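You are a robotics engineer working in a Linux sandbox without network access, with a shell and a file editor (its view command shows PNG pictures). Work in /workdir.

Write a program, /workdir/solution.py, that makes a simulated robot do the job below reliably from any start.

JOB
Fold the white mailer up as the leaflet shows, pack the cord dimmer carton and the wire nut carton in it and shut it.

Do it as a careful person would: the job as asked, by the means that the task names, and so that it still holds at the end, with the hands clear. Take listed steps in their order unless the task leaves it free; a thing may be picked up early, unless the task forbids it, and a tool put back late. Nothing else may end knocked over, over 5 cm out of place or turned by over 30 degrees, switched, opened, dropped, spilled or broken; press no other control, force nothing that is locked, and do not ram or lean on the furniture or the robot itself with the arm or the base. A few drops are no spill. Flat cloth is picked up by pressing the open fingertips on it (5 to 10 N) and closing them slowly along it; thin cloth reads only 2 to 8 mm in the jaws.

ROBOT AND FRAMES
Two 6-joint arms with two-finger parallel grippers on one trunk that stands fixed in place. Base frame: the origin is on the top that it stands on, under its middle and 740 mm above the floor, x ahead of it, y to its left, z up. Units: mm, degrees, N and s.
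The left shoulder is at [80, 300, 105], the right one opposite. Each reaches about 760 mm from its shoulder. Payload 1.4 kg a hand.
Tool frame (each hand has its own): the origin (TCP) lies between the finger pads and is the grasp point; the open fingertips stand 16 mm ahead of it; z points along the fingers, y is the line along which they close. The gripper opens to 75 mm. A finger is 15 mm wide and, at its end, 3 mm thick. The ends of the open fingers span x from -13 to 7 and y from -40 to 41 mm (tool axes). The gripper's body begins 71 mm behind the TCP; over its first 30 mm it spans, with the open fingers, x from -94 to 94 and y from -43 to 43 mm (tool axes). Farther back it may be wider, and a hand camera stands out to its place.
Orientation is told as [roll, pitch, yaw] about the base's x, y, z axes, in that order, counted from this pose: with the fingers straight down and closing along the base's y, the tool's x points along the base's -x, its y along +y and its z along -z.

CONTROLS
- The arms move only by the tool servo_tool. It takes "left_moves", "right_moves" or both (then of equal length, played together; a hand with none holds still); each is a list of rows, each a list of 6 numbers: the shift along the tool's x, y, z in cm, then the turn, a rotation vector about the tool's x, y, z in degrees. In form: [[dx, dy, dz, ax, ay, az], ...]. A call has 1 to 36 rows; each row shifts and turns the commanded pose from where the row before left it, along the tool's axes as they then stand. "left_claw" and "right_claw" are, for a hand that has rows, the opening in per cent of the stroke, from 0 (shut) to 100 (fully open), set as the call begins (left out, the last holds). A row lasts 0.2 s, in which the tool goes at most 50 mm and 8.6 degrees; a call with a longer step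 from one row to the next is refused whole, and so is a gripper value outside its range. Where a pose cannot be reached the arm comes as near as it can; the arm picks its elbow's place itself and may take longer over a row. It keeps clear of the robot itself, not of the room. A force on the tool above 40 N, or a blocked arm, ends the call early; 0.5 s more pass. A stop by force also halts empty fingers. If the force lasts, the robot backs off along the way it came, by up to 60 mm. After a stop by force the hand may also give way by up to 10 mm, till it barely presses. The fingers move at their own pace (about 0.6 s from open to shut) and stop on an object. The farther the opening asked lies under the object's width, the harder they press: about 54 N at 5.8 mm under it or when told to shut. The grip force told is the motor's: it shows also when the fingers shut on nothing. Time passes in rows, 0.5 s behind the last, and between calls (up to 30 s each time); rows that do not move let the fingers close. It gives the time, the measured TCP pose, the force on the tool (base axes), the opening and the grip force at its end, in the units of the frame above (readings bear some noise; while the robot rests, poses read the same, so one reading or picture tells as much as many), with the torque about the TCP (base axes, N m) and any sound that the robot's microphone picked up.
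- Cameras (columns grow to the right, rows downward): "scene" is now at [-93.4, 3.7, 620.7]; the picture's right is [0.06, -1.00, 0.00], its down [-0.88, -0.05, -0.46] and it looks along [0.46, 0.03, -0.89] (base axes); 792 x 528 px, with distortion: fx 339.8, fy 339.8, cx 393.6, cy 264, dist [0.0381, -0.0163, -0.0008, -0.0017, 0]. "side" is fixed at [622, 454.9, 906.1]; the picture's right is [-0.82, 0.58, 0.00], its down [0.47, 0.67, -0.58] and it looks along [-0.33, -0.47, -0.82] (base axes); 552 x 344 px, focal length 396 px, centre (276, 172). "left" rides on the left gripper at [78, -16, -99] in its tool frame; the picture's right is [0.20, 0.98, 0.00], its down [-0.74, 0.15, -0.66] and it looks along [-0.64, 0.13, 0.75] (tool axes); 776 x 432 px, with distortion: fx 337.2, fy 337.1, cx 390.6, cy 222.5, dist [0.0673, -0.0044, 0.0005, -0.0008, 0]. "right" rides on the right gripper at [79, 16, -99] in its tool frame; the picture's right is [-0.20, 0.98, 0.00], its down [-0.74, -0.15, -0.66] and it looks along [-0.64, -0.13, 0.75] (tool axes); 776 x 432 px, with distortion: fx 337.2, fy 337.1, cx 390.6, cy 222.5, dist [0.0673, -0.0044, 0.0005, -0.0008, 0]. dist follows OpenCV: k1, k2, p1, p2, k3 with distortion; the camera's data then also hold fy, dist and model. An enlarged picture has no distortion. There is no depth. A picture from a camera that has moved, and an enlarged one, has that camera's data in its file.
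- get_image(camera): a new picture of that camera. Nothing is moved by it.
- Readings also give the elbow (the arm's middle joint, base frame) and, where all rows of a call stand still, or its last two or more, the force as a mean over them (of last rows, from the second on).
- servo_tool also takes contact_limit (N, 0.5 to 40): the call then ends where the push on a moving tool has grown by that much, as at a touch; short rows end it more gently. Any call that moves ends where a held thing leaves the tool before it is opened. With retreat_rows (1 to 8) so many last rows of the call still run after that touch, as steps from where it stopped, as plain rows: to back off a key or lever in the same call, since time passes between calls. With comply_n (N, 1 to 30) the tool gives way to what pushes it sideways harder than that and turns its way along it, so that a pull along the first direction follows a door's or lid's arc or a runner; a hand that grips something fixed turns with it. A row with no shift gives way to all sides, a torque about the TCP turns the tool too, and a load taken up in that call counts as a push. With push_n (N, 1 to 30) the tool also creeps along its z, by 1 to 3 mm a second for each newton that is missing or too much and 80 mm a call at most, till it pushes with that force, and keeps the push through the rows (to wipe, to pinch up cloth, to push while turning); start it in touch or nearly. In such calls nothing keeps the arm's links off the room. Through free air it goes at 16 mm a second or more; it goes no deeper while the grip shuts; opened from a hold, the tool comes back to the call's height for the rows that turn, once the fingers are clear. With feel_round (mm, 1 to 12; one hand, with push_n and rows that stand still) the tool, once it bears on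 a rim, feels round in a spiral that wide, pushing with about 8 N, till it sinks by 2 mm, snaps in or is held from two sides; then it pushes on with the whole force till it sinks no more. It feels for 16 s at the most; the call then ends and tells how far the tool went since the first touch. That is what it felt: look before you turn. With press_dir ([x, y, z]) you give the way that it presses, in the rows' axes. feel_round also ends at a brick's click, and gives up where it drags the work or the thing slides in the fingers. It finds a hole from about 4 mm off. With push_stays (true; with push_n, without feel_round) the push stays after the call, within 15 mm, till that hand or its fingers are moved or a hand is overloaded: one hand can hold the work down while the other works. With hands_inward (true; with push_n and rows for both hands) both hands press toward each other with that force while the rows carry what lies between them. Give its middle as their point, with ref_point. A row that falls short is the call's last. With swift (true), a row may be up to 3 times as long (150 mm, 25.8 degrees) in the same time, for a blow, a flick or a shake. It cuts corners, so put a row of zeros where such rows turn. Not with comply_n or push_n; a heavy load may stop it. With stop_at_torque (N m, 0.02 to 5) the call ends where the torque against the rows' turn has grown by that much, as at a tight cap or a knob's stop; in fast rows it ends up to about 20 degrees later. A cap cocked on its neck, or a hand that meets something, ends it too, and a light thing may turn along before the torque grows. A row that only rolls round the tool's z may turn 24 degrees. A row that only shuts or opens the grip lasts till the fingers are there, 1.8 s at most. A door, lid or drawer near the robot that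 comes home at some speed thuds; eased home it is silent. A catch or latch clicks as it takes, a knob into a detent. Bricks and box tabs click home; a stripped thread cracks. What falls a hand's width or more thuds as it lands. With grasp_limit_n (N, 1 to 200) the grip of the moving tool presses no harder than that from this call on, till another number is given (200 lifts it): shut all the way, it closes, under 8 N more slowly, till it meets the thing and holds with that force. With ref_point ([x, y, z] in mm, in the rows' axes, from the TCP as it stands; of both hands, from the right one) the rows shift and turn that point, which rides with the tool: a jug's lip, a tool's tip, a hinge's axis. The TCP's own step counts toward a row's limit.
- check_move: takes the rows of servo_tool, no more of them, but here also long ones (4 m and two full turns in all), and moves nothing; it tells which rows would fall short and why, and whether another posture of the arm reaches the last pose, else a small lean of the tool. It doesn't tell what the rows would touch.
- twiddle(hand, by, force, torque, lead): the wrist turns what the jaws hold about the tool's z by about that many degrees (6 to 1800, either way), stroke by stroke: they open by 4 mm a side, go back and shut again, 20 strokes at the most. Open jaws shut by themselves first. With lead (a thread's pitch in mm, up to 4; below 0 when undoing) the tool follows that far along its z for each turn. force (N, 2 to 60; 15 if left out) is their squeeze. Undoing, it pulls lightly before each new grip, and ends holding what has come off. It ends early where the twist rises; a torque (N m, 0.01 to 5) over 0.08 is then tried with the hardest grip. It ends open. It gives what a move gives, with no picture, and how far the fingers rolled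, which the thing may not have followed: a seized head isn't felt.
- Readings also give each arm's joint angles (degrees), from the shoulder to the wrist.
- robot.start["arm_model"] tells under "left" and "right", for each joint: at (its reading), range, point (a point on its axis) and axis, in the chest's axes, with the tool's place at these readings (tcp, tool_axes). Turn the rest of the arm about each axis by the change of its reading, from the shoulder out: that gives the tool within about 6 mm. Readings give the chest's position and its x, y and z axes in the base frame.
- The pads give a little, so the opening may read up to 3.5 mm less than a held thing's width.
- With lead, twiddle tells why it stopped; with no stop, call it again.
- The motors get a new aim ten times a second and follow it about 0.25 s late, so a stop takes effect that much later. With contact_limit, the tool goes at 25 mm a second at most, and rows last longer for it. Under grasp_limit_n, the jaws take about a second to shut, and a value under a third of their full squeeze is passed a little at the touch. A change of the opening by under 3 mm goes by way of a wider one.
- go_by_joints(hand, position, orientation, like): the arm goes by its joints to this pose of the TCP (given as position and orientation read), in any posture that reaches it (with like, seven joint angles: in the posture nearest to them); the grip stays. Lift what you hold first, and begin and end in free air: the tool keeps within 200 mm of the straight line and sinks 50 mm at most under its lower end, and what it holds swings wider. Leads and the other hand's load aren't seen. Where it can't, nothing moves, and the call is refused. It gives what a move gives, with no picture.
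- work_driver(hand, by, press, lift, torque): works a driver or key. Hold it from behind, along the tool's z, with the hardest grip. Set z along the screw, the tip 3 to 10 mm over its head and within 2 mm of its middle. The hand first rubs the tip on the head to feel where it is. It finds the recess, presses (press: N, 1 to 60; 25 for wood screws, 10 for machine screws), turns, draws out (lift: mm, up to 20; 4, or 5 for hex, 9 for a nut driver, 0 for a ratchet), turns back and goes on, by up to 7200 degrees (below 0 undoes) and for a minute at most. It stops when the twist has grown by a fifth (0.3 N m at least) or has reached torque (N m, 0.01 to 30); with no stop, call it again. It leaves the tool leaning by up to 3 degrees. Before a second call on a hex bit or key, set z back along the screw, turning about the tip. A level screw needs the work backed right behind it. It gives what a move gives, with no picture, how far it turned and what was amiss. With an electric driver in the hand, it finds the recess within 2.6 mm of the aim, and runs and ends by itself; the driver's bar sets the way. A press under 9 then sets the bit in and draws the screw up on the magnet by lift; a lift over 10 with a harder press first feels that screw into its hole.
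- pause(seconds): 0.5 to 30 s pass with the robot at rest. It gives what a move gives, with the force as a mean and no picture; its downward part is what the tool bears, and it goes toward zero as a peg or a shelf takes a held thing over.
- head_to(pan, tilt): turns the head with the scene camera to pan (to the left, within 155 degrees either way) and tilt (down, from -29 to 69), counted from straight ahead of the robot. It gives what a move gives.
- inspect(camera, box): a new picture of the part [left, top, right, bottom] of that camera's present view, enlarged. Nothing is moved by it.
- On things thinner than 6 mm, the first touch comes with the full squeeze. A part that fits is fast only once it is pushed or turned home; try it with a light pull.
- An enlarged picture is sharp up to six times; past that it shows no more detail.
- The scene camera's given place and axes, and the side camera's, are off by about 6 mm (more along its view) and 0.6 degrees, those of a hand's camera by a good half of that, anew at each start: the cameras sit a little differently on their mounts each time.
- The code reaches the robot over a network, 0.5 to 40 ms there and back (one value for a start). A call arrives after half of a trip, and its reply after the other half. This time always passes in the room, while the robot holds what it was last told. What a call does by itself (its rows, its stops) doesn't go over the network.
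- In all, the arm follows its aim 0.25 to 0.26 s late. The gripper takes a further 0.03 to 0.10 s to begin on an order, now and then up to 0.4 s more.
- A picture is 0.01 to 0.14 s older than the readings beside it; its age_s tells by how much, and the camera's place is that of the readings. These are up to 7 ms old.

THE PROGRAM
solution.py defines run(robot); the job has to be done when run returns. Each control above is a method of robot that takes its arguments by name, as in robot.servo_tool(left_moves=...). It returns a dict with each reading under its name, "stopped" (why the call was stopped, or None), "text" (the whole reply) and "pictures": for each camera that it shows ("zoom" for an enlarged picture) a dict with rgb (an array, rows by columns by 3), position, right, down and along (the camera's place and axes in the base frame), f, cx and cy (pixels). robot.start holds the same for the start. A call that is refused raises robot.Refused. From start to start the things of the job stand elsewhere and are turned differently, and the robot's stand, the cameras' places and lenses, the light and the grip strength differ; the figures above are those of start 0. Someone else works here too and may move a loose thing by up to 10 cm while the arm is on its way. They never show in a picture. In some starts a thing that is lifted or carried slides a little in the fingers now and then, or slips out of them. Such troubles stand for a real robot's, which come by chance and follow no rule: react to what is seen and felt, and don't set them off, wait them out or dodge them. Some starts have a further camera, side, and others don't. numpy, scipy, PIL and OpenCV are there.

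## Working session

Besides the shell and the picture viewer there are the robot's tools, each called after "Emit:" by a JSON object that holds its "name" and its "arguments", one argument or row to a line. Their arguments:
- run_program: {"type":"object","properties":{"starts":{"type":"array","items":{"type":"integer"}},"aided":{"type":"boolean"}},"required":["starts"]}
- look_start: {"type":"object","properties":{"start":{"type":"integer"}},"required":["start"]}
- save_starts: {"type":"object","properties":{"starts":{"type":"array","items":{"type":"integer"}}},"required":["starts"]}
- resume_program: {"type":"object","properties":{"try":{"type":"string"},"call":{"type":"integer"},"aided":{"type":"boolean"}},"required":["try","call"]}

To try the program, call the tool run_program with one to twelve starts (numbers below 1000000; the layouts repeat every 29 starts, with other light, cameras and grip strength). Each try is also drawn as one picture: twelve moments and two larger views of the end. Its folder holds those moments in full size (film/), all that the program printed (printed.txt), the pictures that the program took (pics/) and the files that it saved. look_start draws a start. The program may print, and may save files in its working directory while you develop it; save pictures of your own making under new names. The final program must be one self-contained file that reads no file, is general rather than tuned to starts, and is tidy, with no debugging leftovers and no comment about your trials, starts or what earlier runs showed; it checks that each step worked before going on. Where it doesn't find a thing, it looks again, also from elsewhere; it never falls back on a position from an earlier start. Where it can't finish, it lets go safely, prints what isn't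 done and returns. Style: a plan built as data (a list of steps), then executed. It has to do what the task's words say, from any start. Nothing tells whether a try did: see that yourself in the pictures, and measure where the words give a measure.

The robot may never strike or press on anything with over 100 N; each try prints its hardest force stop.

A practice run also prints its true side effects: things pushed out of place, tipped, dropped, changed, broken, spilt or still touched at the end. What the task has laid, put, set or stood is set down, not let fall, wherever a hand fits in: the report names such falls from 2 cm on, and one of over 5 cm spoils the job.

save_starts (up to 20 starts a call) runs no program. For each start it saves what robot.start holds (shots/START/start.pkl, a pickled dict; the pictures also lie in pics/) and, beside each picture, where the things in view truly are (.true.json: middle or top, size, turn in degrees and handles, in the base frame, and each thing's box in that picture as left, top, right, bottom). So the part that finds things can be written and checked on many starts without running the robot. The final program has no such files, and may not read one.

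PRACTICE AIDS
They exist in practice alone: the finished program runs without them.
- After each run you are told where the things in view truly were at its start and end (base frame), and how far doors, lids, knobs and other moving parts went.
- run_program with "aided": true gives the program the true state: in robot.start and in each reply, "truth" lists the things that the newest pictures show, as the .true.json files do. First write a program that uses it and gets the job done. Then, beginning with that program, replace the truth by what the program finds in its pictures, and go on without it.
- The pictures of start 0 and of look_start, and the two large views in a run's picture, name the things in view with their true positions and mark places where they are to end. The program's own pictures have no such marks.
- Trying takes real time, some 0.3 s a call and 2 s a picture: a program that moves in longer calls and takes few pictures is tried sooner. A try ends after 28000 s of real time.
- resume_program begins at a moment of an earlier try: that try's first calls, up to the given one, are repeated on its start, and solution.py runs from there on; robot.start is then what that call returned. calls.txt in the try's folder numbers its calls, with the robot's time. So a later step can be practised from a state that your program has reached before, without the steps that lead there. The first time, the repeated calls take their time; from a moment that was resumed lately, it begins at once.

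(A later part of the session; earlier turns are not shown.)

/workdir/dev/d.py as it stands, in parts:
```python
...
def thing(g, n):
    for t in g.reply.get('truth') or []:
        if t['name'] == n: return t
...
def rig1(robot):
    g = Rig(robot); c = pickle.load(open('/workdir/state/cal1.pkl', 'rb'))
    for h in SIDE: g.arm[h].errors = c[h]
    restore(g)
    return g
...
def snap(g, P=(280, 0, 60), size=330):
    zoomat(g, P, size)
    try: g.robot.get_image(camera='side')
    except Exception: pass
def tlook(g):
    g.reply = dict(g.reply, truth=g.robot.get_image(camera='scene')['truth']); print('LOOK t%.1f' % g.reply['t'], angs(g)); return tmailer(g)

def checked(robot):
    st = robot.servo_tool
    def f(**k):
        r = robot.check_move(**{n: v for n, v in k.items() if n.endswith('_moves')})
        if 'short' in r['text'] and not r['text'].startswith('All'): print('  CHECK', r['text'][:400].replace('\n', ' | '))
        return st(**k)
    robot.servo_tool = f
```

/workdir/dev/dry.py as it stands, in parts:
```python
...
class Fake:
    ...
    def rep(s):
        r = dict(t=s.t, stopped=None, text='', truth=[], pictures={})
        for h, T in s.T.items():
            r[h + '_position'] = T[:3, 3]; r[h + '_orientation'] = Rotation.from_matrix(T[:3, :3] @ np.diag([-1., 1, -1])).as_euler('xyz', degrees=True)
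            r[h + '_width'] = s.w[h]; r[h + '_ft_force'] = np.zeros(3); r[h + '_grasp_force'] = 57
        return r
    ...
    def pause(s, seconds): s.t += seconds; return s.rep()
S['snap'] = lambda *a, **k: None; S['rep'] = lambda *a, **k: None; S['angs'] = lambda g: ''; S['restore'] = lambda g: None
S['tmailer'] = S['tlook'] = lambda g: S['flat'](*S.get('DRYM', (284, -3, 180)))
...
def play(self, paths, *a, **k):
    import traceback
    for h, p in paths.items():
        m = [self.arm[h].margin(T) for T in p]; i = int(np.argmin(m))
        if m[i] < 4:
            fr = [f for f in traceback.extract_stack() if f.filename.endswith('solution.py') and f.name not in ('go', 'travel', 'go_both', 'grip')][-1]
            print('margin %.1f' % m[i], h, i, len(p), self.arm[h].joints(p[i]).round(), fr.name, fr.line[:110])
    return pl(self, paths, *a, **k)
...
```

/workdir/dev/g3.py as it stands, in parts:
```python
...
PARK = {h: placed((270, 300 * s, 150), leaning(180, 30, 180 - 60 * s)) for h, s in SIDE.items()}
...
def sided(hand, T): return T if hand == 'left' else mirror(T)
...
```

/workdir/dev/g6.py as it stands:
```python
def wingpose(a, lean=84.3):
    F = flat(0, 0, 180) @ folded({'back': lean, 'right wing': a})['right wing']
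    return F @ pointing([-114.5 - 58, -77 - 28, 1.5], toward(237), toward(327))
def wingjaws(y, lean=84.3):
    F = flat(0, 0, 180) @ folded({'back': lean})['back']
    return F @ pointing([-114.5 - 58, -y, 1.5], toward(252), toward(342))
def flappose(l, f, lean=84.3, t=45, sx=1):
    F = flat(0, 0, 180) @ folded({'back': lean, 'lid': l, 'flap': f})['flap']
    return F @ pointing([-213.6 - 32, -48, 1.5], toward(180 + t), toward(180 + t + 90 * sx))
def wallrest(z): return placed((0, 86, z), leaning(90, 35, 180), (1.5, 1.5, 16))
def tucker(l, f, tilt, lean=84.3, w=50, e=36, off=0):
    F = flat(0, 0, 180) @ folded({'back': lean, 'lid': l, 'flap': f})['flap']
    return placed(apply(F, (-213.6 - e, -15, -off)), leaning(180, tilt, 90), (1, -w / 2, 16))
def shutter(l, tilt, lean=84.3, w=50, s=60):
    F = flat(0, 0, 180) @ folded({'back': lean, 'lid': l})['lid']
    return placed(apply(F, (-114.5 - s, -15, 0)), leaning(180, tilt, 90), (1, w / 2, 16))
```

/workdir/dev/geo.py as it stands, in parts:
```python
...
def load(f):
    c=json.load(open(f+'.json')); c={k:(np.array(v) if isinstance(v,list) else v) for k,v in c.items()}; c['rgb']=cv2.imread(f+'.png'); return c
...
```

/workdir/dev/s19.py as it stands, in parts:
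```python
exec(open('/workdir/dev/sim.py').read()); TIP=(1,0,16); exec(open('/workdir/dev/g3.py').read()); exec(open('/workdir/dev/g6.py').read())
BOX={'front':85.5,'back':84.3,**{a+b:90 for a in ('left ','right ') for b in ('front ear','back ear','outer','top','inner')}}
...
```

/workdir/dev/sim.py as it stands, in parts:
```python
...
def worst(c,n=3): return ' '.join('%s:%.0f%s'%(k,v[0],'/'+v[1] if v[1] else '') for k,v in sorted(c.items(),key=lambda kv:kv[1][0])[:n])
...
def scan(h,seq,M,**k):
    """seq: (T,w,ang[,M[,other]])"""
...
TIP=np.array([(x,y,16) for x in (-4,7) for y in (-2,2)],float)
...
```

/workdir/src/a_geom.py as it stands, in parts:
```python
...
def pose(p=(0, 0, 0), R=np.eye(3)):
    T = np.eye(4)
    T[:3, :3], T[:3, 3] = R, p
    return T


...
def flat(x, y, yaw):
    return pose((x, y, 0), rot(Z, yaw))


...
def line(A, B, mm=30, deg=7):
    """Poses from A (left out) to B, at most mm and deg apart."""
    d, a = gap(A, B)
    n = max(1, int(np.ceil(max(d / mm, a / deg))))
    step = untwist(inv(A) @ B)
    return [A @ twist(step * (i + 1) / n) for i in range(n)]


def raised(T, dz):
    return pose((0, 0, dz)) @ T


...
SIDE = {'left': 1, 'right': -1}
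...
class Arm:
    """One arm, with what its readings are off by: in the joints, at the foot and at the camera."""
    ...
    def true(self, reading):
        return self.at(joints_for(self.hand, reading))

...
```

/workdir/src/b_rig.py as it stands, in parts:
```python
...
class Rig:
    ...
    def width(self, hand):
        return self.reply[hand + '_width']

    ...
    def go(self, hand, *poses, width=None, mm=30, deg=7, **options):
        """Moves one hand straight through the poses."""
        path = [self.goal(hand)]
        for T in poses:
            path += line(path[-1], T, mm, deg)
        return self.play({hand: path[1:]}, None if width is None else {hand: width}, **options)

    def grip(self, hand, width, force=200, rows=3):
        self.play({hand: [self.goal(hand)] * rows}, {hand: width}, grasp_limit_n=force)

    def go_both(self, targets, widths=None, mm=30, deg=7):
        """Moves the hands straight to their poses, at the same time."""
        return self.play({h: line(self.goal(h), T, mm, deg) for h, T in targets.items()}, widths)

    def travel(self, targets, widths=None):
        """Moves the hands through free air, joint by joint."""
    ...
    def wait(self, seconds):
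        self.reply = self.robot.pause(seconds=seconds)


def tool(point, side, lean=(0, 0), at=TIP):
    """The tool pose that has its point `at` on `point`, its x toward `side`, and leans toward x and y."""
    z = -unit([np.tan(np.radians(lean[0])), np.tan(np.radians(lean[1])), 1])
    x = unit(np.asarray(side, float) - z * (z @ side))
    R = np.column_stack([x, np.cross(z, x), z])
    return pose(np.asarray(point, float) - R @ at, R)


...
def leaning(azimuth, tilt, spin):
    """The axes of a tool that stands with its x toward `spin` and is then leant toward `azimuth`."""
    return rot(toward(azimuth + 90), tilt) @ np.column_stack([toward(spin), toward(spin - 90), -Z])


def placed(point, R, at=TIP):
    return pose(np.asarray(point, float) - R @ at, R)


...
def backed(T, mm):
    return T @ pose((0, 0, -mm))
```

```bash
cd /workdir && ls runs/060_start1/pics | tail -8; tail -5 runs/060_start1/calls.txt; cat show.py; python3 -c "
import json;d=json.load(open('shots/1/pics/000_scene.true.json'))
for t in d['things']: print(t)"
```

```text
236_scene.json
236_scene.png
237_scene.json
237_scene.png
238_zoom.json
238_zoom.png
239_side.json
239_side.png
198 332.7 s servo_tool
199 332.7 s get_image
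200 332.7 s get_image
201 332.7 s inspect
202 332.8 s get_image
import sys,cv2,numpy as np
# usage: show.py ncols scale files...
n=int(sys.argv[1]); sc=float(sys.argv[2]); ims=[]
for f in sys.argv[3:]:
    i=cv2.imread(f); i=cv2.resize(i,None,fx=sc,fy=sc,interpolation=cv2.INTER_AREA)
    cv2.putText(i,f.split('/')[-1][:-4],(4,14),0,0.5,(0,255,0),1); ims.append(i)
H=max(i.shape[0] for i in ims);W=max(i.shape[1] for i in ims)
ims=[np.pad(i,((0,H-i.shape[0]),(0,W-i.shape[1]),(0,0))) for i in ims]
while len(ims)%n: ims.append(ims[0]*0)
cv2.imwrite('/workdir/pics/t.png',np.vstack([np.hstack(ims[k:k+n]) for k in range(0,len(ims),n)]))
{'name': 'white mailer', 'centre': [296.0, 7.0, 2.0], 'size': [176.0, 103.0, 3.0], 'yaw': 95.0, 'tilt': 0, 'foot_top_z': [0.0, 3.0], 'box': [343, 218, 431, 269]}
{'name': 'cord dimmer carton', 'centre': [250.0, 429.0, 9.0], 'size': [110.0, 50.0, 18.0], 'yaw': 46.0, 'tilt': 0, 'foot_top_z': [0.0, 18.0], 'box': [145, 238, 202, 291]}
{'name': 'white mailer inside', 'top': [292.0, 7.0, 3.0], 'size': [132.0, 76.0], 'yaw': 95.0}
{'name': 'wire nut carton', 'centre': [250.0, -322.0, 9.0], 'size': [75.0, 48.0, 18.0], 'yaw': -56.0, 'tilt': 0, 'foot_top_z': [0.0, 18.0], 'box': [525, 238, 572, 277]}
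{'name': 'white mailer left inner wall', 'centre': [314.0, -181.0, 2.0], 'handles': [[316.0, -204.0, 2.0]], 'moves': 'turns', 'axis': [-1.0, -0.1, 0.0], 'pivot': [311.0, -150.0, 2.0], 'now': -0.0, 'shut_open': [90.0, 0.0], 'box': [455, 215, 492, 255]}
{'name': 'white mailer left wall top', 'centre': [311.0, -147.0, 2.0], 'moves': 'turns', 'axis': [-1.0, -0.1, 0.0], 'pivot': [311.0, -143.0, 2.0], 'now': -0.0, 'shut_open': [90.0, 0.0], 'box': [452, 216, 464, 255]}
{'name': 'yellow t-shirt', 'centre': [50.0, 578.0, 35.0], 'corners': [[146.0, 581.0, 45.0], [70.0, 693.0, 4.0], [-59.0, 609.0, 2.0], [76.0, 487.0, 45.0]], 'top_z': 97.0, 'own_corners': [[77.0, 536.0, 1.0], [40.0, 576.0, 1.0], [77.0, 691.0, 1.0], [86.0, 608.0, 1.0]], 'lies_open': 0.16, 'neck': [71.0, 610.0, 58.0], 'box': [-18, 307, 110, 442]}
{'name': 'white mailer left front ear', 'centre': [388.0, -92.0, 2.0], 'handles': [[385.0, -109.0, 2.0]], 'moves': 'turns', 'axis': [-1.0, -0.1, 0.0], 'pivot': [388.0, -69.0, 2.0], 'now': -0.0, 'shut_open': [90.0, 0.0], 'box': [418, 196, 442, 218]}
{'name': 'white mailer left outer wall', 'centre': [308.0, -112.0, 2.0], 'moves': 'turns', 'axis': [-1.0, -0.1, 0.0], 'pivot': [305.0, -81.0, 2.0], 'now': -0.0, 'shut_open': [90.0, 0.0], 'box': [423, 215, 462, 260]}
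{'name': 'white mailer left back ear', 'centre': [225.0, -108.0, 2.0], 'handles': [[231.0, -124.0, 2.0]], 'moves': 'turns', 'axis': [-1.0, -0.1, 0.0], 'pivot': [221.0, -85.0, 2.0], 'now': 0.0, 'shut_open': [90.0, 0.0], 'box': [430, 258, 457, 287]}
{'name': 'white mailer right inner wall', 'centre': [278.0, 195.0, 2.0], 'handles': [[276.0, 219.0, 2.0]], 'moves': 'turns', 'axis': [1.0, 0.1, 0.0], 'pivot': [281.0, 165.0, 2.0], 'now': -0.0, 'shut_open': [90.0, 0.0], 'box': [278, 230, 310, 273]}
{'name': 'white mailer front wall', 'centre': [378.0, 15.0, 2.0], 'moves': 'turns', 'axis': [0.1, -1.0, 0.0], 'pivot': [347.0, 12.0, 2.0], 'now': 0.0, 'shut_open': [90.0, 0.0], 'box': [343, 196, 422, 226]}
{'name': 'white mailer left lid wing', 'centre': [142.0, -108.0, 2.0], 'handles': [[135.0, -132.0, 2.0]], 'moves': 'turns', 'axis': [-1.0, -0.1, 0.0], 'pivot': [141.0, -85.0, 2.0], 'now': 0.0, 'shut_open': [90.0, 0.0], 'box': [431, 289, 466, 334]}
{'name': 'white mailer right wall top', 'centre': [281.0, 161.0, 2.0], 'moves': 'turns', 'axis': [1.0, 0.1, 0.0], 'pivot': [282.0, 158.0, 2.0], 'now': -0.0, 'shut_open': [90.0, 0.0], 'box': [310, 230, 313, 271]}
{'name': 'white mailer back wall', 'centre': [213.0, -1.0, 2.0], 'moves': 'turns', 'axis': [-0.1, 1.0, 0.0], 'pivot': [245.0, 2.0, 2.0], 'now': -0.0, 'shut_open': [90.0, 0.0], 'box': [346, 259, 435, 297]}
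{'name': 'white mailer right outer wall', 'centre': [285.0, 127.0, 2.0], 'moves': 'turns', 'axis': [1.0, 0.1, 0.0], 'pivot': [288.0, 95.0, 2.0], 'now': -0.0, 'shut_open': [90.0, 0.0], 'box': [312, 226, 345, 273]}
```

View /workdir/runs/060_start1/film.png

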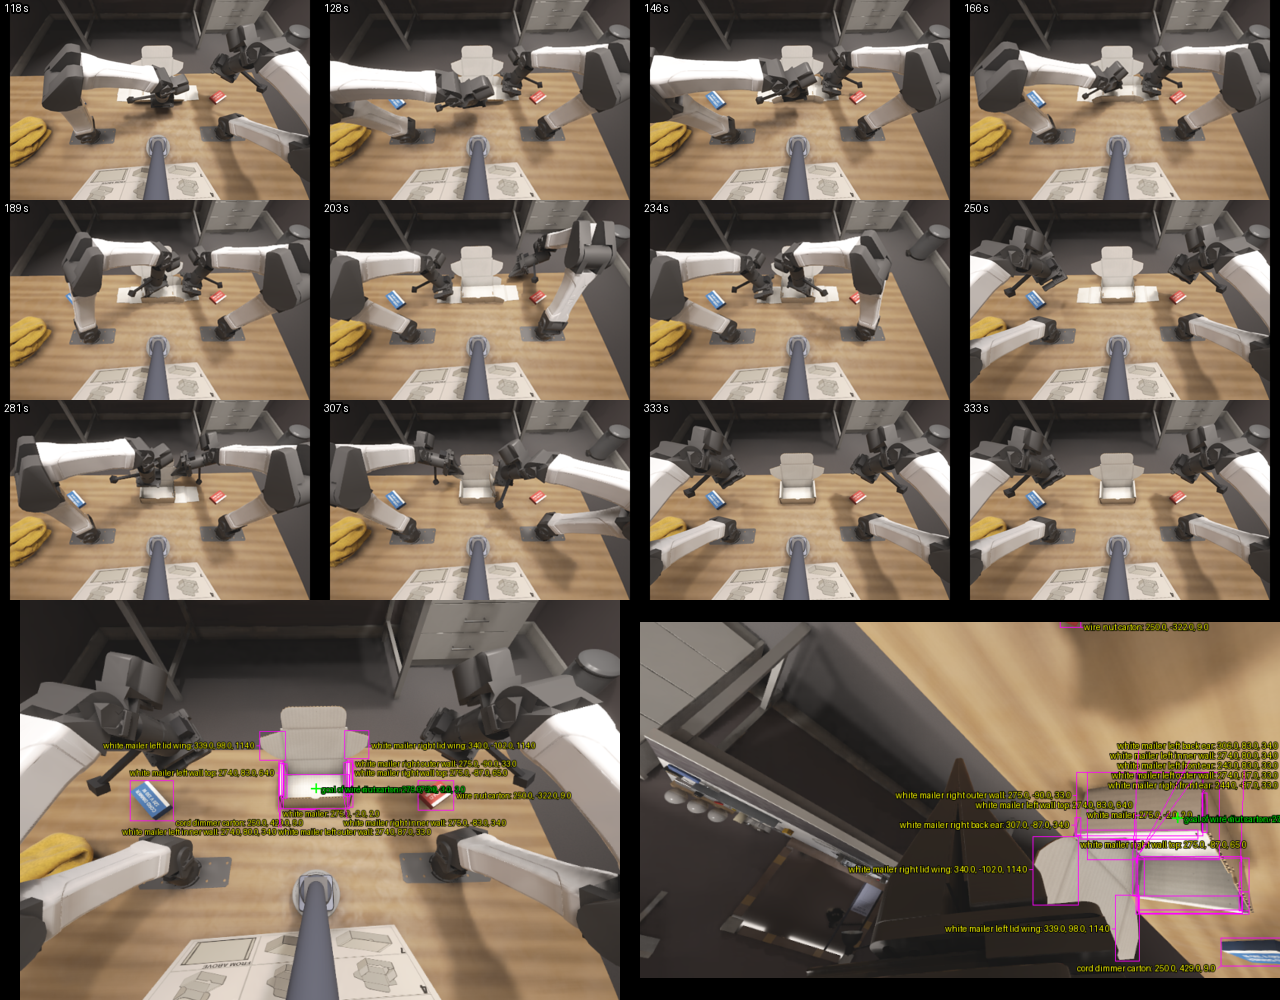

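```bash
cd /workdir && cat >> dev/g6.py <<'EOF'
def pack(g, h, C, N, level):
    T = max((C @ tool((0, 0, 4), s * X, at=(0, 0, 16)) for s in (1, -1)), key=g.arm[h].margin)
    D = N @ tool((0, 0, 4 + level), SIDE[h] * Y, at=(0, 0, 16))
    g.travel({h: raised(T, 70)}, {h: 75}); g.go(h, T); g.grip(h, 0, 22); rep(g, h, C, 'took'); w = g.width(h)
    g.go(h, raised(T, 85), raised(D, 85 - level), carrying=True); rep(g, h, N, 'over')
    g.go(h, raised(D, 8), raised(D, -1), carrying=True, mm=15); rep(g, h, N, 'set')
    g.grip(h, w + 8); g.go(h, raised(D, 85 - level)); g.travel({h: PARK[h]})
def wings(g, M):
    N = M @ flat(0, 0, 180); P = lambda h, a: N @ sided(h, wingpose(a)); both = lambda v: {h: v for h in SIDE}
    g.travel({h: backed(P(h, 0), 45) for h in SIDE}, both(36)); g.go_both({h: P(h, 0) for h in SIDE})
    g.play({h: [P(h, 0)] * 3 for h in SIDE}, both(0)); rep(g, 'left', N, 'pinch'); rep(g, 'right', N, 'pinch')
    g.play({h: [P(h, a) for a in np.linspace(6, 45, 7)] for h in SIDE}); rep(g, 'left', N, '45')
    for h in SIDE:
        g.play({h: [P(h, a) for a in np.linspace(52, 107, 9)]}); rep(g, h, N, '107'); g.wait(6)
        g.play({h: [P(h, a) for a in np.linspace(100, 45, 9)]})
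    g.go_both({h: P(h, 52) for h in SIDE}); g.play({h: [P(h, 52)] * 2 for h in SIDE}, both(30))
    g.go_both({h: backed(P(h, 52), 50) for h in SIDE}); rep(g, 'left', N, 'let go')
def wings2(g, M):
    N = M @ flat(0, 0, 180); J = lambda h, y: N @ sided(h, wingjaws(y)); both = lambda v: {h: v for h in SIDE}
    g.travel({h: J(h, 135) for h in SIDE}, both(75)); g.go_both({h: J(h, 52) for h in SIDE}, mm=10); rep(g, 'left', N, 'astride')
    g.play({h: [J(h, 52)] * 3 for h in SIDE}, both(0)); rep(g, 'left', N, 'squeezed'); rep(g, 'right', N, 'squeezed')
    g.play({h: line(J(h, 52), J(h, 135), 10) for h in SIDE}, both(22)); rep(g, 'left', N, 'out')
def cart(g, name):
    t = thing(g, name); return flat(t['centre'][0], t['centre'][1], t['yaw'])
def run(robot):
    g = rig1(robot); checked(robot); M = flat(275, -2, 180); N = M @ flat(0, 0, 180)
    pack(g, 'left', flat(250, 429, 46), N, 3); pack(g, 'right', flat(250, -322, -56), N, 21)
    M = tlook(g); print([(t['name'], t['centre'], t['yaw']) for t in g.reply['truth'] if 'carton' in t['name']])
    wings(g, M); M = tlook(g); snap(g, (300, 0, 80), 240)
    wings2(g, M); g.travel(PARK); M = tlook(g); snap(g, (300, 0, 80), 240)
EOF
sed -i "s/^S\['snap'\] = /S['thing'] = lambda g, n: None\nS['snap'] = /" dev/dry.py
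./mk.sh src/a_geom.py src/b_rig.py src/c_card.py dev/d.py dev/g1.py dev/g3.py dev/g4.py dev/g5.py dev/g6.py; python3 dev/dry.py 060_start1
```

```text
[]
dry ok 32 calls 76 s
```

Emit:
{"name": "resume_program", "arguments": {
  "try": "060_start1",
  "call": 202,
  "aided": true
}}

```text
start 1: the program crashed; ended at 371 s after 33 calls; force stops 0; side effects: none; picture: runs/061_start1/film.png
truly, at the start (base frame, mm): white mailer middle [296.0, 7.0, 2.0], turned 95.0 degrees; cord dimmer carton middle [250.0, 429.0, 9.0], turned 46.0 degrees; white mailer inside top [292.0, 7.0, 3.0], turned 95.0 degrees; wire nut carton middle [250.0, -322.0, 9.0], turned -56.0 degrees; white mailer left inner wall middle [314.0, -181.0, 2.0], turned to -0.0 degrees (shut 90.0, open 0.0); white mailer left wall top middle [311.0, -147.0, 2.0], turned to -0.0 degrees (shut 90.0, open 0.0); yellow t-shirt middle [50.0, 578.0, 35.0], its own corners (two of the hem, then the upper outer ends) [[77.0, 536.0, 1.0], [40.0, 576.0, 1.0], [77.0, 691.0, 1.0], [86.0, 608.0, 1.0]], the middle of its top edge [71.0, 610.0, 58.0], 16% lying open; white mailer left front ear middle [388.0, -92.0, 2.0], turned to -0.0 degrees (shut 90.0, open 0.0); white mailer left outer wall middle [308.0, -112.0, 2.0], turned to -0.0 degrees (shut 90.0, open 0.0); white mailer left back ear middle [225.0, -108.0, 2.0], turned to 0.0 degrees (shut 90.0, open 0.0); white mailer right inner wall middle [278.0, 195.0, 2.0], turned to -0.0 degrees (shut 90.0, open 0.0); white mailer front wall middle [378.0, 15.0, 2.0], turned to 0.0 degrees (shut 90.0, open 0.0); white mailer left lid wing middle [142.0, -108.0, 2.0], turned to 0.0 degrees (shut 90.0, open 0.0); white mailer right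 wall top middle [281.0, 161.0, 2.0], turned to -0.0 degrees (shut 90.0, open 0.0); white mailer back wall middle [213.0, -1.0, 2.0], turned to -0.0 degrees (shut 90.0, open 0.0); white mailer right outer wall middle [285.0, 127.0, 2.0], turned to -0.0 degrees (shut 90.0, open 0.0)
truly, at the end (base frame, mm): white mailer middle [98.0, -119.0, 2.0], turned -52.0 degrees; cord dimmer carton middle [280.0, -7.0, 9.0], turned -90.0 degrees; white mailer inside top [102.0, -116.0, 3.0], turned -52.0 degrees; wire nut carton middle [277.0, -4.0, 27.0], turned 89.0 degrees; white mailer right lid wing middle [206.0, -162.0, 114.0], turned to 7.0 degrees (shut 90.0, open 0.0); white mailer right wall top middle [150.0, -186.0, 65.0], turned to 90.5 degrees (shut 90.0, open 0.0); white mailer right outer wall middle [152.0, -189.0, 33.0], turned to 89.5 degrees (shut 90.0, open 0.0); white mailer right back ear middle [176.0, -166.0, 34.0], turned to 89.4 degrees (shut 90.0, open 0.0); white mailer right inner wall middle [148.0, -183.0, 34.0], turned to 88.9 degrees (shut 90.0, open 0.0); white mailer right front ear middle [126.0, -205.0, 33.0], turned to 89.4 degrees (shut 90.0, open 0.0); white mailer tuck flap middle [151.0, -78.0, 192.0], turned to 0.2 degrees (shut 90.0, open 0.0); white mailer lid middle [147.0, -81.0, 114.0], turned to 2.9 degrees (shut 90.0, open 0.0); white mailer back wall middle [142.0, -85.0, 33.0], turned to 83.8 degrees (shut 90.0, open 0.0); white mailer front wall middle [56.0, -151.0, 33.0], turned to 85.5 degrees (shut 90.0, open 0.0); white mailer left wall top middle [46.0, -51.0, 65.0], turned to 90.9 degrees (shut 90.0, open 0.0); white mailer left lid wing middle [86.0, -2.0, 114.0], turned to 1.1 degrees (shut 90.0, open 0.0)
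truly, parts that move: white mailer left inner wall turns from 90 (shut) to 0 (open) degrees: -0 at the start, -0 to 111 on the way, 88.4 at the end; white mailer left wall top turns from 90 (shut) to 0 (open) degrees: -0 at the start, -0.6 to 96 on the way, 90.9 at the end; white mailer left front ear turns from 90 (shut) to 0 (open) degrees: -0 at the start, -32.9 to 149.2 on the way, 89.4 at the end; white mailer left outer wall turns from 90 (shut) to 0 (open) degrees: -0 at the start, -3.1 to 90.5 on the way, 89.5 at the end; white mailer left back ear turns from 90 (shut) to 0 (open) degrees: 0 at the start, 0 to 146.2 on the way, 89.4 at the end; white mailer right inner wall turns from 90 (shut) to 0 (open) degrees: -0 at the start, -0 to 110.3 on the way, 88.9 at the end; white mailer front wall turns from 90 (shut) to 0 (open) degrees: 0 at the start, 0 to 149.8 on the way, 85.5 at the end; white mailer left lid wing turns from 90 (shut) to 0 (open) degrees: 0 at the start, -1.5 to 1.3 on the way, 1.1 at the end
8 ribaea=89.4
set t346.9 l [ 3.4  0.6 10. ] lag [ 3.4 -0.4  4. ] [ 0.2 -0.9  0.2] F [ 0.4 -0.2  3.2] w 49.0 21.8  M ([136.0, -157.0, 51.0], -112.0, 76) lebaea=89.4 lewato=91.0 leouwa=89.5 leinwa=88.3 lefrea=89.4 riwato=90.5 rifrea=89.4 riinwa=88.8
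took t359.2 r [-0.4 -0.   3.8] lag [ 0.6 -0.  -0.2] [ 0.1  0.1 -0.2] F [ 0.3 -0.1  0.1] w 46.8 21.4  M ([161.0, -144.0, 52.0], -113.0, 77) riliwi=6.3 riwato=90.5 ribaea=89.4 riouwa=89.5 riinwa=88.9 rifrea=89.4 bawa=83.8 frwa=85.5 lewato=90.9
over t364.5 r [-1.2  0.  88.2] lag [-1.2  1.  -0.8] [ 0.3 -0.3 -0.2] F [ 0.2  0.  -0.6] w 46.8 22.0  M ([143.0, -62.0, 11.0], -66.0, 10) bawa=83.8 riliwi=7.0 lebaea=89.4 ribaea=89.4 lewato=90.9 riwato=90.5 leinwa=88.4 riinwa=88.9 leouwa=89.5
set t366.0 r [ 1.9 -0.4 24.7] lag [1.9 0.6 0.7] [-0.  -0.7  0.3] F [0.6 0.3 0.7] w 46.8 21.3  M ([110.0, -111.0, 34.0], -54.0, 40) riliwi=7.0 bawa=83.8 ribaea=89.4 riwato=90.5 lebaea=89.4 lewato=90.9 riinwa=88.9 riouwa=89.5 leinwa=88.4
LOOK t370.9 M ([98.0, -119.0, 2.0], -52.0, 0) riliwi=7.0 riwato=90.5 riouwa=89.5 ribaea=89.4 riinwa=88.9 rifrea=89.4 bawa=83.8 frwa=85.5 lewato=90.9
[('cord dimmer carton', [280.0, -7.0, 9.0], -90.0), ('wire nut carton', [277.0, -4.0, 27.0], 89.0)]
  TEXT []
Traceback (most recent call last):
  File "solution.py", line 664, in run
    wings(g, M); M = tlook(g); snap(g, (300, 0, 80), 240)
    ~~~~~^^^^^^
  File "solution.py", line 645, in wings
    g.travel({h: backed(P(h, 0), 45) for h in SIDE}, both(36)); g.go_both({h: P(h, 0) for h in SIDE})
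    ~~~~~~~~^^^^^^^^^^^^^^^^^^^^^^^^^^^^^^^^^^^^^^^^^^^^^^^^^^
  File "solution.py", line 237, in travel
    return self.play(paths, widths)
           ~~~~~~~~~^^^^^^^^^^^^^^^
  File "solution.py", line 387, in _p2
    r = _play2(self, *a, **k); _log.append((dict(self.aim), {n: v for n, v in self.reply.items() if n not in ('pictures', 'text', 'truth')})); pickle.dump(_log, open('log.pkl', 'wb')); _aims[key(self.reply)] = dict(self.aim); pickle.dump(_aims, open('aims.pkl', 'wb')); return r
  File "solution.py", line 362, in _p
    try: r = _play(self, *a, **k)
             ~~~~~^^^^^^^^^^^^^^^
  File "solution.py", line 186, in play
    raise Trouble('a pose is out of the %s arm\'s reach' % hand)
<run_path>.Trouble: a pose is out of the right arm's reach
```

```bash
cd /workdir && head -12 runs/061_start1/printed.txt | cut -c1-260
```

```text
restored /workdir/runs/060_start1/aims.pkl 332.7
took t339.8 l [-3.  -1.5  4.6] lag [-2.  -1.5  0.6] [ 0.  -0.1 -0.1] F [-0.3  1.1  0.7] w 49.0 21.3  M ([275.0, -2.0, 2.0], -90.0, 0) riwato=90.5 riouwa=89.5 rifrea=89.4 riinwa=88.8 ribaea=89.4 frwa=85.5 bawa=83.8 leouwa=89.5
over t345.1 l [-0.5 -1.7 89.1] lag [-0.5 -2.7  0.1] [-0.2 -0.3  0.4] F [-1.1  0.8 -0.1] w 49.0 21.1  M ([206.0, -121.0, 2.0], -123.0, 0) lewato=91.1 leouwa=89.5 leinwa=88.3 lefrea=89.4 lebaea=89.4 frwa=85.5 bawa=83.8 ribaea=89.4
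set t346.9 l [ 3.4  0.6 10. ] lag [ 3.4 -0.4  4. ] [ 0.2 -0.9  0.2] F [ 0.4 -0.2  3.2] w 49.0 21.8  M ([136.0, -157.0, 51.0], -112.0, 76) lebaea=89.4 lewato=91.0 leouwa=89.5 leinwa=88.3 lefrea=89.4 riwato=90.5 rifrea=89.4 riinwa=88.8
took t359.2 r [-0.4 -0.   3.8] lag [ 0.6 -0.  -0.2] [ 0.1  0.1 -0.2] F [ 0.3 -0.1  0.1] w 46.8 21.4  M ([161.0, -144.0, 52.0], -113.0, 77) riliwi=6.3 riwato=90.5 ribaea=89.4 riouwa=89.5 riinwa=88.9 rifrea=89.4 bawa=83.8 frwa=85.5 lewato=90.9
over t364.5 r [-1.2  0.  88.2] lag [-1.2  1.  -0.8] [ 0.3 -0.3 -0.2] F [ 0.2  0.  -0.6] w 46.8 22.0  M ([143.0, -62.0, 11.0], -66.0, 10) bawa=83.8 riliwi=7.0 lebaea=89.4 ribaea=89.4 lewato=90.9 riwato=90.5 leinwa=88.4 riinwa=88.9 leouwa=89.5
set t366.0 r [ 1.9 -0.4 24.7] lag [1.9 0.6 0.7] [-0.  -0.7  0.3] F [0.6 0.3 0.7] w 46.8 21.3  M ([110.0, -111.0, 34.0], -54.0, 40) riliwi=7.0 bawa=83.8 ribaea=89.4 riwato=90.5 lebaea=89.4 lewato=90.9 riinwa=88.9 riouwa=89.5 leinwa=88.4
LOOK t370.9 M ([98.0, -119.0, 2.0], -52.0, 0) riliwi=7.0 riwato=90.5 riouwa=89.5 ribaea=89.4 riinwa=88.9 rifrea=89.4 bawa=83.8 frwa=85.5 lewato=90.9
[('cord dimmer carton', [280.0, -7.0, 9.0], -90.0), ('wire nut carton', [277.0, -4.0, 27.0], 89.0)]
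  TEXT []
Traceback (most recent call last):
```

View /workdir/runs/061_start1/film.png

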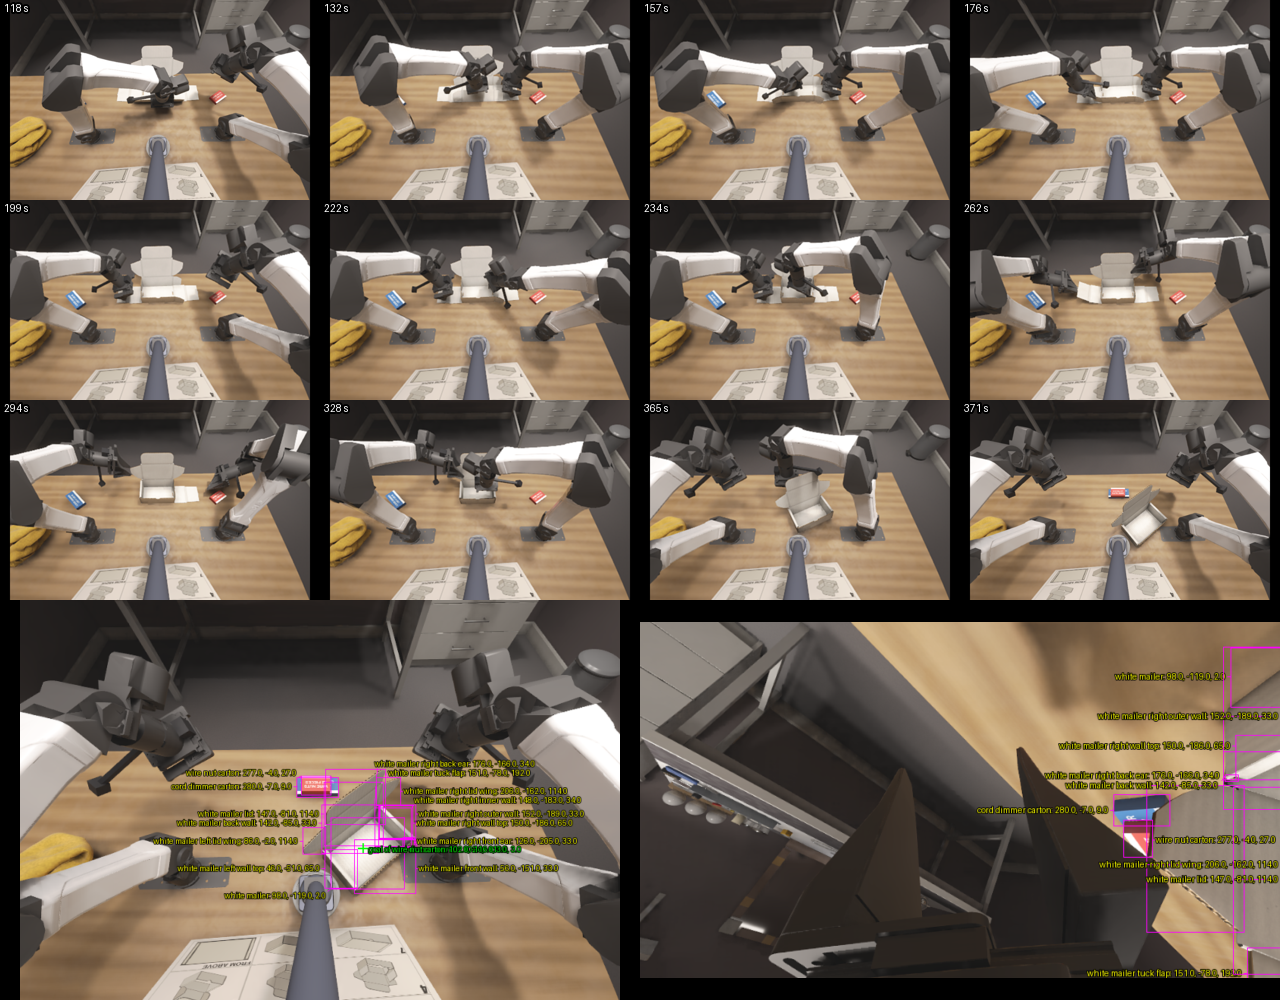

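```bash
cd /workdir && cat > dev/s20.py <<'EOF'
exec(open('/workdir/dev/sim.py').read()); TIP=(1,0,16); exec(open('/workdir/dev/g3.py').read())
BOX={'front':85.5,'back':84.3,**{a+b:90 for a in ('left ','right ') for b in ('front ear','back ear','outer','top','inner')}}
M=flat(275,0,180); N=M@flat(0,0,180); h='left'
C=flat(250,429,46)
T = max((C @ tool((0, 0, 4), s * X, at=(0, 0, 16)) for s in (1, -1)), key=Arm(h).margin); print(T[:3,0])
D = N @ tool((0, 0, 7), Y, at=(0, 0, 16))
print(worst(scan(h,[(K,49,BOX) for K in line(raised(T,85),raised(D,82))],M),5))
W=pose((0,270,0))@raised(D,82)
print(worst(scan(h,[(K,49,BOX) for K in line(raised(T,85),W)+line(W,raised(D,82))+line(raised(D,82),D)],M),7))
print(worst(scan(h,[(K,57,BOX) for K in line(raised(D,82),D)],M),7))
EOF
python3 dev/s20.py
```

```text
[-0.7 -0.7  0. ]
flap:-1/body@14 lid:-1/f+2@16 right wing:0/f+2@14 joints:9/@19 left wing:11/f+2@18
floor:4/f+0@31 lid:5/arm@31 left wing:6/arm@31 flap:7/arm@31 left top:9/f+2@31 joints:9/@28 left inner:9/f+2@31
left wing:3/f+2@2 lid:3/f+2@2 floor:4/f+0@2 flap:7/arm@2 front:8/f-2@2 left top:9/f+2@2 left inner:9/f+2@2
```

```bash
cd /workdir && cat > dev/s20.py <<'EOF'
exec(open('/workdir/dev/sim.py').read()); TIP=(1,0,16); exec(open('/workdir/dev/g3.py').read())
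BOX={'front':85.5,'back':84.3,**{a+b:90 for a in ('left ','right ') for b in ('front ear','back ear','outer','top','inner')}}
M=flat(275,0,180); N=M@flat(0,0,180); h='left'
for lean in (0,10,20,30):
  for dx in (0,-3):
    D = N @ placed((dx,0,7), leaning(90,lean,90),(1,0,16))
    U=pose((-12,0,82))@D; W=pose((0,250,0))@U
    print(lean,dx,worst(scan(h,[(K,49,BOX) for K in line(W,U)+line(U,raised(D,40))+line(raised(D,40),D)],M,skip=('floor',)),5),'|',worst(scan(h,[(K,56,BOX) for K in line(raised(D,82),D)],M,skip=('floor',)),5))
EOF
python3 dev/s20.py
```

```text
0 0 lid:5/arm@12 left wing:7/arm@12 flap:7/arm@12 left top:8/f+2@12 left inner:9/f+2@12 | left wing:4/f+2@2 lid:4/f+2@2 flap:7/arm@2 left top:8/f+2@2 front:9/f-2@2
0 -3 lid:8/arm@12 left top:8/f+2@12 left wing:9/arm@12 left inner:9/f+2@12 front:9/f-2@12 | front:6/f-2@2 left wing:7/f+2@2 lid:7/f+2@2 left top:8/f+2@2 left inner:9/f+2@2
10 0 flap:-9/arm@12 lid:7/arm@12 left wing:9/arm@12 front:11/f-2@12 back:13/f+2@12 | flap:-9/arm@2 lid:4/f+2@2 left wing:5/f+2@2 front:8/f-2@2 back:9/f+2@2
10 -3 flap:-5/arm@12 front:9/f-2@12 lid:9/arm@12 left wing:11/arm@12 back:15/f+2@12 | flap:-5/arm@2 front:6/f-2@2 lid:7/f+2@2 left wing:8/f+2@2 back:12/f+2@2
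20 0 flap:-10/arm@12 lid:7/f+2@12 front:10/f-2@12 left wing:10/arm@12 back:11/f+2@12 | flap:-10/arm@2 lid:3/f+2@2 front:7/f-2@2 back:8/f+2@2 left wing:10/arm@2
20 -3 flap:-7/arm@12 front:7/f-2@12 lid:10/f+2@12 left wing:12/arm@12 back:13/f+2@12 | flap:-7/arm@2 front:4/f-2@2 lid:6/f+2@2 back:10/f+2@2 left wing:12/arm@2
30 0 flap:-12/arm@12 lid:6/f+2@12 front:7/f-2@12 back:8/f+2@12 joints:19/@0 | flap:-12/arm@2 lid:3/f+2@2 front:4/f-2@2 back:5/f+2@2 right top:21/stalk@2
30 -3 flap:-8/arm@12 front:4/f-2@12 lid:9/f+2@12 back:10/f+2@12 joints:19/@0 | flap:-8/arm@2 front:1/f-2@2 lid:6/f+2@2 back:7/f+2@2 right top:21/stalk@2
```

```bash
cd /workdir && sed -i 's/for lean in (0,10,20,30)/for lean in (-12,-6)/; s/for dx in (0,-3)/for dx in (-1,-2.5)/' dev/s20.py && python3 dev/s20.py
python3 - <<'EOF'
import re
s=open('/workdir/dev/g6.py').read()
a=s.index('def pack'); b=s.index('def wings(')
s=s[:a]+'''def pack(g, h, C, N, level):
    T = max((C @ tool((0, 0, 4), s * X) for s in (1, -1)), key=g.arm[h].margin)
    D = N @ tool((-2, 0, 4 + level), SIDE[h] * Y); U = pose(N[:3, :3] @ (-10, 0, 82 - level)) @ D
    g.travel({h: raised(T, 70)}, {h: 75}); g.go(h, T); g.grip(h, 0, 22); rep(g, h, C, 'took'); w = g.width(h)
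    g.go(h, raised(T, 85), pose(N[:3, 1] * 250 * SIDE[h]) @ U, U, carrying=True); rep(g, h, N, 'over')
    g.go(h, raised(D, 45 - level), raised(D, -1), carrying=True, mm=12); rep(g, h, N, 'set')
    g.grip(h, w + 6); g.go(h, raised(D, 45 - level), U, pose(N[:3, 1] * 250 * SIDE[h]) @ U); g.travel({h: PARK[h]})
'''+s[b:]
open('/workdir/dev/g6.py','w').write(s)
EOF
./mk.sh src/a_geom.py src/b_rig.py src/c_card.py dev/d.py dev/g1.py dev/g3.py dev/g4.py dev/g5.py dev/g6.py; python3 dev/dry.py 060_start1
```

```text
-12 -1 joints:-5/@8 left back ear:-1/f+2@12 left front ear:-1/f-2@12 left top:-1/f-2@12 left inner:-1/f+2@12 | left back ear:-1/f+2@2 left front ear:-1/f-2@2 left top:-1/f-2@2 left inner:-1/f+2@2 left outer:-0/f+2@2
-12 -2.5 joints:-5/@8 left back ear:-1/f+2@12 left front ear:-1/f-2@12 left top:-1/f-2@12 left inner:-1/f+2@12 | left back ear:-1/f+2@2 left front ear:-1/f-2@2 left top:-1/f-2@2 left inner:-1/f+2@2 left outer:-0/f+2@2
-6 -1 left top:-1/f+2@12 left inner:1/f+2@12 left outer:2/f+2@12 left back ear:2/f+2@12 left front ear:2/f-2@12 | left top:-1/f+2@2 left inner:1/f+2@2 left outer:2/f+2@2 left back ear:2/f+2@2 left front ear:2/f-2@2
-6 -2.5 left top:-1/f+2@12 left inner:1/f+2@12 left outer:2/f+2@12 left back ear:2/f+2@12 left front ear:2/f-2@12 | left top:-1/f+2@2 left inner:1/f+2@2 left outer:2/f+2@2 left back ear:2/f+2@2 left front ear:2/f-2@2
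[]
dry ok 32 calls 82 s
```

Emit:
{"name": "resume_program", "arguments": {
  "try": "060_start1",
  "call": 202,
  "aided": true
}}

```text
start 1: the program ran to its end; ended at 422 s after 74 calls; force stops 0; side effects: none; picture: runs/062_start1/film.png
truly, at the start (base frame, mm): white mailer middle [296.0, 7.0, 2.0], turned 95.0 degrees; cord dimmer carton middle [250.0, 429.0, 9.0], turned 46.0 degrees; white mailer inside top [292.0, 7.0, 3.0], turned 95.0 degrees; wire nut carton middle [250.0, -322.0, 9.0], turned -56.0 degrees; white mailer left inner wall middle [314.0, -181.0, 2.0], turned to -0.0 degrees (shut 90.0, open 0.0); white mailer left wall top middle [311.0, -147.0, 2.0], turned to -0.0 degrees (shut 90.0, open 0.0); yellow t-shirt middle [50.0, 578.0, 35.0], its own corners (two of the hem, then the upper outer ends) [[77.0, 536.0, 1.0], [40.0, 576.0, 1.0], [77.0, 691.0, 1.0], [86.0, 608.0, 1.0]], the middle of its top edge [71.0, 610.0, 58.0], 16% lying open; white mailer left front ear middle [388.0, -92.0, 2.0], turned to -0.0 degrees (shut 90.0, open 0.0); white mailer left outer wall middle [308.0, -112.0, 2.0], turned to -0.0 degrees (shut 90.0, open 0.0); white mailer left back ear middle [225.0, -108.0, 2.0], turned to 0.0 degrees (shut 90.0, open 0.0); white mailer right inner wall middle [278.0, 195.0, 2.0], turned to -0.0 degrees (shut 90.0, open 0.0); white mailer front wall middle [378.0, 15.0, 2.0], turned to 0.0 degrees (shut 90.0, open 0.0); white mailer left lid wing middle [142.0, -108.0, 2.0], turned to 0.0 degrees (shut 90.0, open 0.0); white mailer right wall top middle [281.0, 161.0, 2.0], turned to -0.0 degrees (shut 90.0, open 0.0); white mailer back wall middle [213.0, -1.0, 2.0], turned to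 -0.0 degrees (shut 90.0, open 0.0); white mailer right outer wall middle [285.0, 127.0, 2.0], turned to -0.0 degrees (shut 90.0, open 0.0)
truly, at the end (base frame, mm): white mailer middle [281.0, 3.0, 2.0], turned -89.0 degrees; cord dimmer carton middle [282.0, -1.0, 12.0], turned -90.0 degrees; white mailer inside top [285.0, 3.0, 3.0], turned -89.0 degrees; wire nut carton middle [284.0, 5.0, 30.0], turned 90.0 degrees; white mailer left lid wing middle [320.0, 81.0, 116.0], turned to 91.7 degrees (shut 90.0, open 0.0); white mailer left wall top middle [279.0, 89.0, 65.0], turned to 91.0 degrees (shut 90.0, open 0.0); white mailer right wall top middle [283.0, -82.0, 65.0], turned to 90.4 degrees (shut 90.0, open 0.0); white mailer right lid wing middle [323.0, -72.0, 116.0], turned to 92.2 degrees (shut 90.0, open 0.0); white mailer left outer wall middle [279.0, 92.0, 33.0], turned to 89.5 degrees (shut 90.0, open 0.0); white mailer left front ear middle [248.0, 88.0, 33.0], turned to 89.4 degrees (shut 90.0, open 0.0); white mailer right outer wall middle [283.0, -85.0, 33.0], turned to 89.5 degrees (shut 90.0, open 0.0); white mailer left inner wall middle [279.0, 85.0, 34.0], turned to 88.4 degrees (shut 90.0, open 0.0); white mailer left back ear middle [312.0, 89.0, 34.0], turned to 89.4 degrees (shut 90.0, open 0.0); white mailer right front ear middle [252.0, -82.0, 33.0], turned to 89.4 degrees (shut 90.0, open 0.0); white mailer right inner wall middle [283.0, -78.0, 34.0], turned to 88.9 degrees (shut 90.0, open 0.0); white mailer right back ear middle [315.0, -81.0, 34.0], turned to 89.4 degrees (shut 90.0, open 0.0)
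truly, parts that move: white mailer left inner wall turns from 90 (shut) to 0 (open) degrees: -0 at the start, -0 to 88.4 on the way, 88.4 at the end; white mailer left wall top turns from 90 (shut) to 0 (open) degrees: -0 at the start, -0 to 91.1 on the way, 91 at the end; white mailer left front ear turns from 90 (shut) to 0 (open) degrees: -0 at the start, -0 to 89.4 on the way, 89.4 at the end; white mailer left outer wall turns from 90 (shut) to 0 (open) degrees: -0 at the start, -0 to 89.5 on the way, 89.5 at the end; white mailer left back ear turns from 90 (shut) to 0 (open) degrees: 0 at the start, 0 to 89.4 on the way, 89.4 at the end; white mailer right inner wall turns from 90 (shut) to 0 (open) degrees: -0 at the start, -0 to 88.9 on the way, 88.9 at the end; white mailer front wall turns from 90 (shut) to 0 (open) degrees: 0 at the start, 0 to 85.5 on the way, 85.5 at the end; white mailer left lid wing turns from 90 (shut) to 0 (open) degrees: 0 at the start, 0 to 172 on the way, 91.7 at the end
89.5 riinwa=88.8
45 t383.8 l [ 41.8  95.7 124. ] lag [-2.  -1.1  0.2] [-0.1 -0.1 -0.1] F [ 0.  -1.   0.1] w 2.2 56.9  M ([272.0, -2.0, 2.0], -89.0, 0) leliwi=44.0 riliwi=45.1 lewato=91.1 riwato=90.5 lebaea=89.4 ribaea=89.4 leouwa=89.5 leinwa=88.3 riouwa=89.5 riinwa=88.8 lefrea=89.4
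107 t386.1 l [ 36.4  69.7 125. ] lag [-0.4  0.9  0.4] [ 0.2 -0.3 -0.3] F [ 0.2  0.5 -1.3] w 2.2 57.2  M ([272.0, -1.0, 2.0], -90.0, 0) leliwi=106.3 riliwi=44.7 lewato=91.1 riwato=90.5 lebaea=89.4 ribaea=89.4 leinwa=88.3 leouwa=89.5 riouwa=89.5 riinwa=88.8
107 t397.3 r [ 37.  -67.7 125.6] lag [0.2 1.1 1. ] [-0.2 -0.4  0.3] F [-0.8 -1.5  2.6] w 1.9 57.3  M ([273.0, 1.0, 2.0], -90.0, 0) leliwi=46.1 riliwi=105.9 riwato=90.5 lewato=91.0 lebaea=89.4 ribaea=89.4 riinwa=88.8 leouwa=89.5 leinwa=88.3 riouwa=89.5
let go t409.2 l [ 11.4 119.4 153.4] lag [ 0.  -0.7 -1. ] [-0.3 -0.   0.2] F [ 0.2 -0.5 -0.8] w 30.0 0.1  M ([273.0, -1.0, 2.0], -90.0, 0) leliwi=51.8 riliwi=52.0 lewato=91.0 riwato=90.5 leouwa=89.5 riouwa=89.5 leinwa=88.3 riinwa=88.9 lebaea=89.4 ribaea=89.4 lefrea=89.4 rifrea=89.4
LOOK t409.2 M ([273.0, -1.0, 2.0], -90.0, 0) leliwi=51.8 riliwi=52.0 lewato=91.0 riwato=90.5 leouwa=89.5 riouwa=89.5 leinwa=88.3 riinwa=88.9 lebaea=89.4 ribaea=89.4 lefrea=89.4 rifrea=89.4
astride t414.6 l [ 62.5  52.  122.5] lag [-1.  -0.   0.6] [-0.1  0.   0.2] F [0.4 2.  1. ] w 74.6 0.0  M ([274.0, 0.0, 2.0], -89.0, 0) leliwi=126.2 riliwi=127.0 riwato=90.5 lewato=91.0 ribaea=89.4 lebaea=89.4 riinwa=88.9 leinwa=88.3 riouwa=89.5 leouwa=89.5
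squeezed t416.3 l [ 62.4  51.8 122.3] lag [-1.1 -0.2  0.4] [ 0.  -0.3  0. ] F [ 0.8  1.8 -0.2] w 5.5 56.9  M ([275.0, 1.0, 2.0], -89.0, 0) leliwi=172.0 riliwi=172.0 riwato=90.4 lewato=91.0 ribaea=89.4 lebaea=89.4 riinwa=88.9 leinwa=88.4 riouwa=89.5 bawa=84.0
squeezed t416.3 r [ 63.7 -50.4 122. ] lag [0.1 1.6 0.1] [ 0.2 -0.3  0.2] F [-0.4 -1.5 -0.3] w 5.3 57.1  M ([275.0, 1.0, 2.0], -89.0, 0) leliwi=172.0 riliwi=172.0 riwato=90.4 lewato=91.0 ribaea=89.4 lebaea=89.4 riinwa=88.9 leinwa=88.4 riouwa=89.5 bawa=84.0
out t418.6 l [ 62.9 134.2 121.3] lag [-0.7 -0.8 -0.6] [ 0.2  0.1 -0.4] F [-0.9 -0.6 -0.6] w 21.6 0.0  M ([281.0, 3.0, 2.0], -89.0, 0) leliwi=91.7 riliwi=92.2 lewato=91.0 riwato=90.4 lebaea=89.4 ribaea=89.4 leouwa=89.5 riouwa=89.5 leinwa=88.4 riinwa=88.9 lefrea=89.4 rifrea=89.4
LOOK t421.5 M ([281.0, 3.0, 2.0], -89.0, 0) leliwi=91.7 lewato=91.0 riwato=90.4 riliwi=92.2 leouwa=89.5 lefrea=89.4 riouwa=89.5 leinwa=88.4 lebaea=89.4 rifrea=89.4 riinwa=88.9 ribaea=89.4
```

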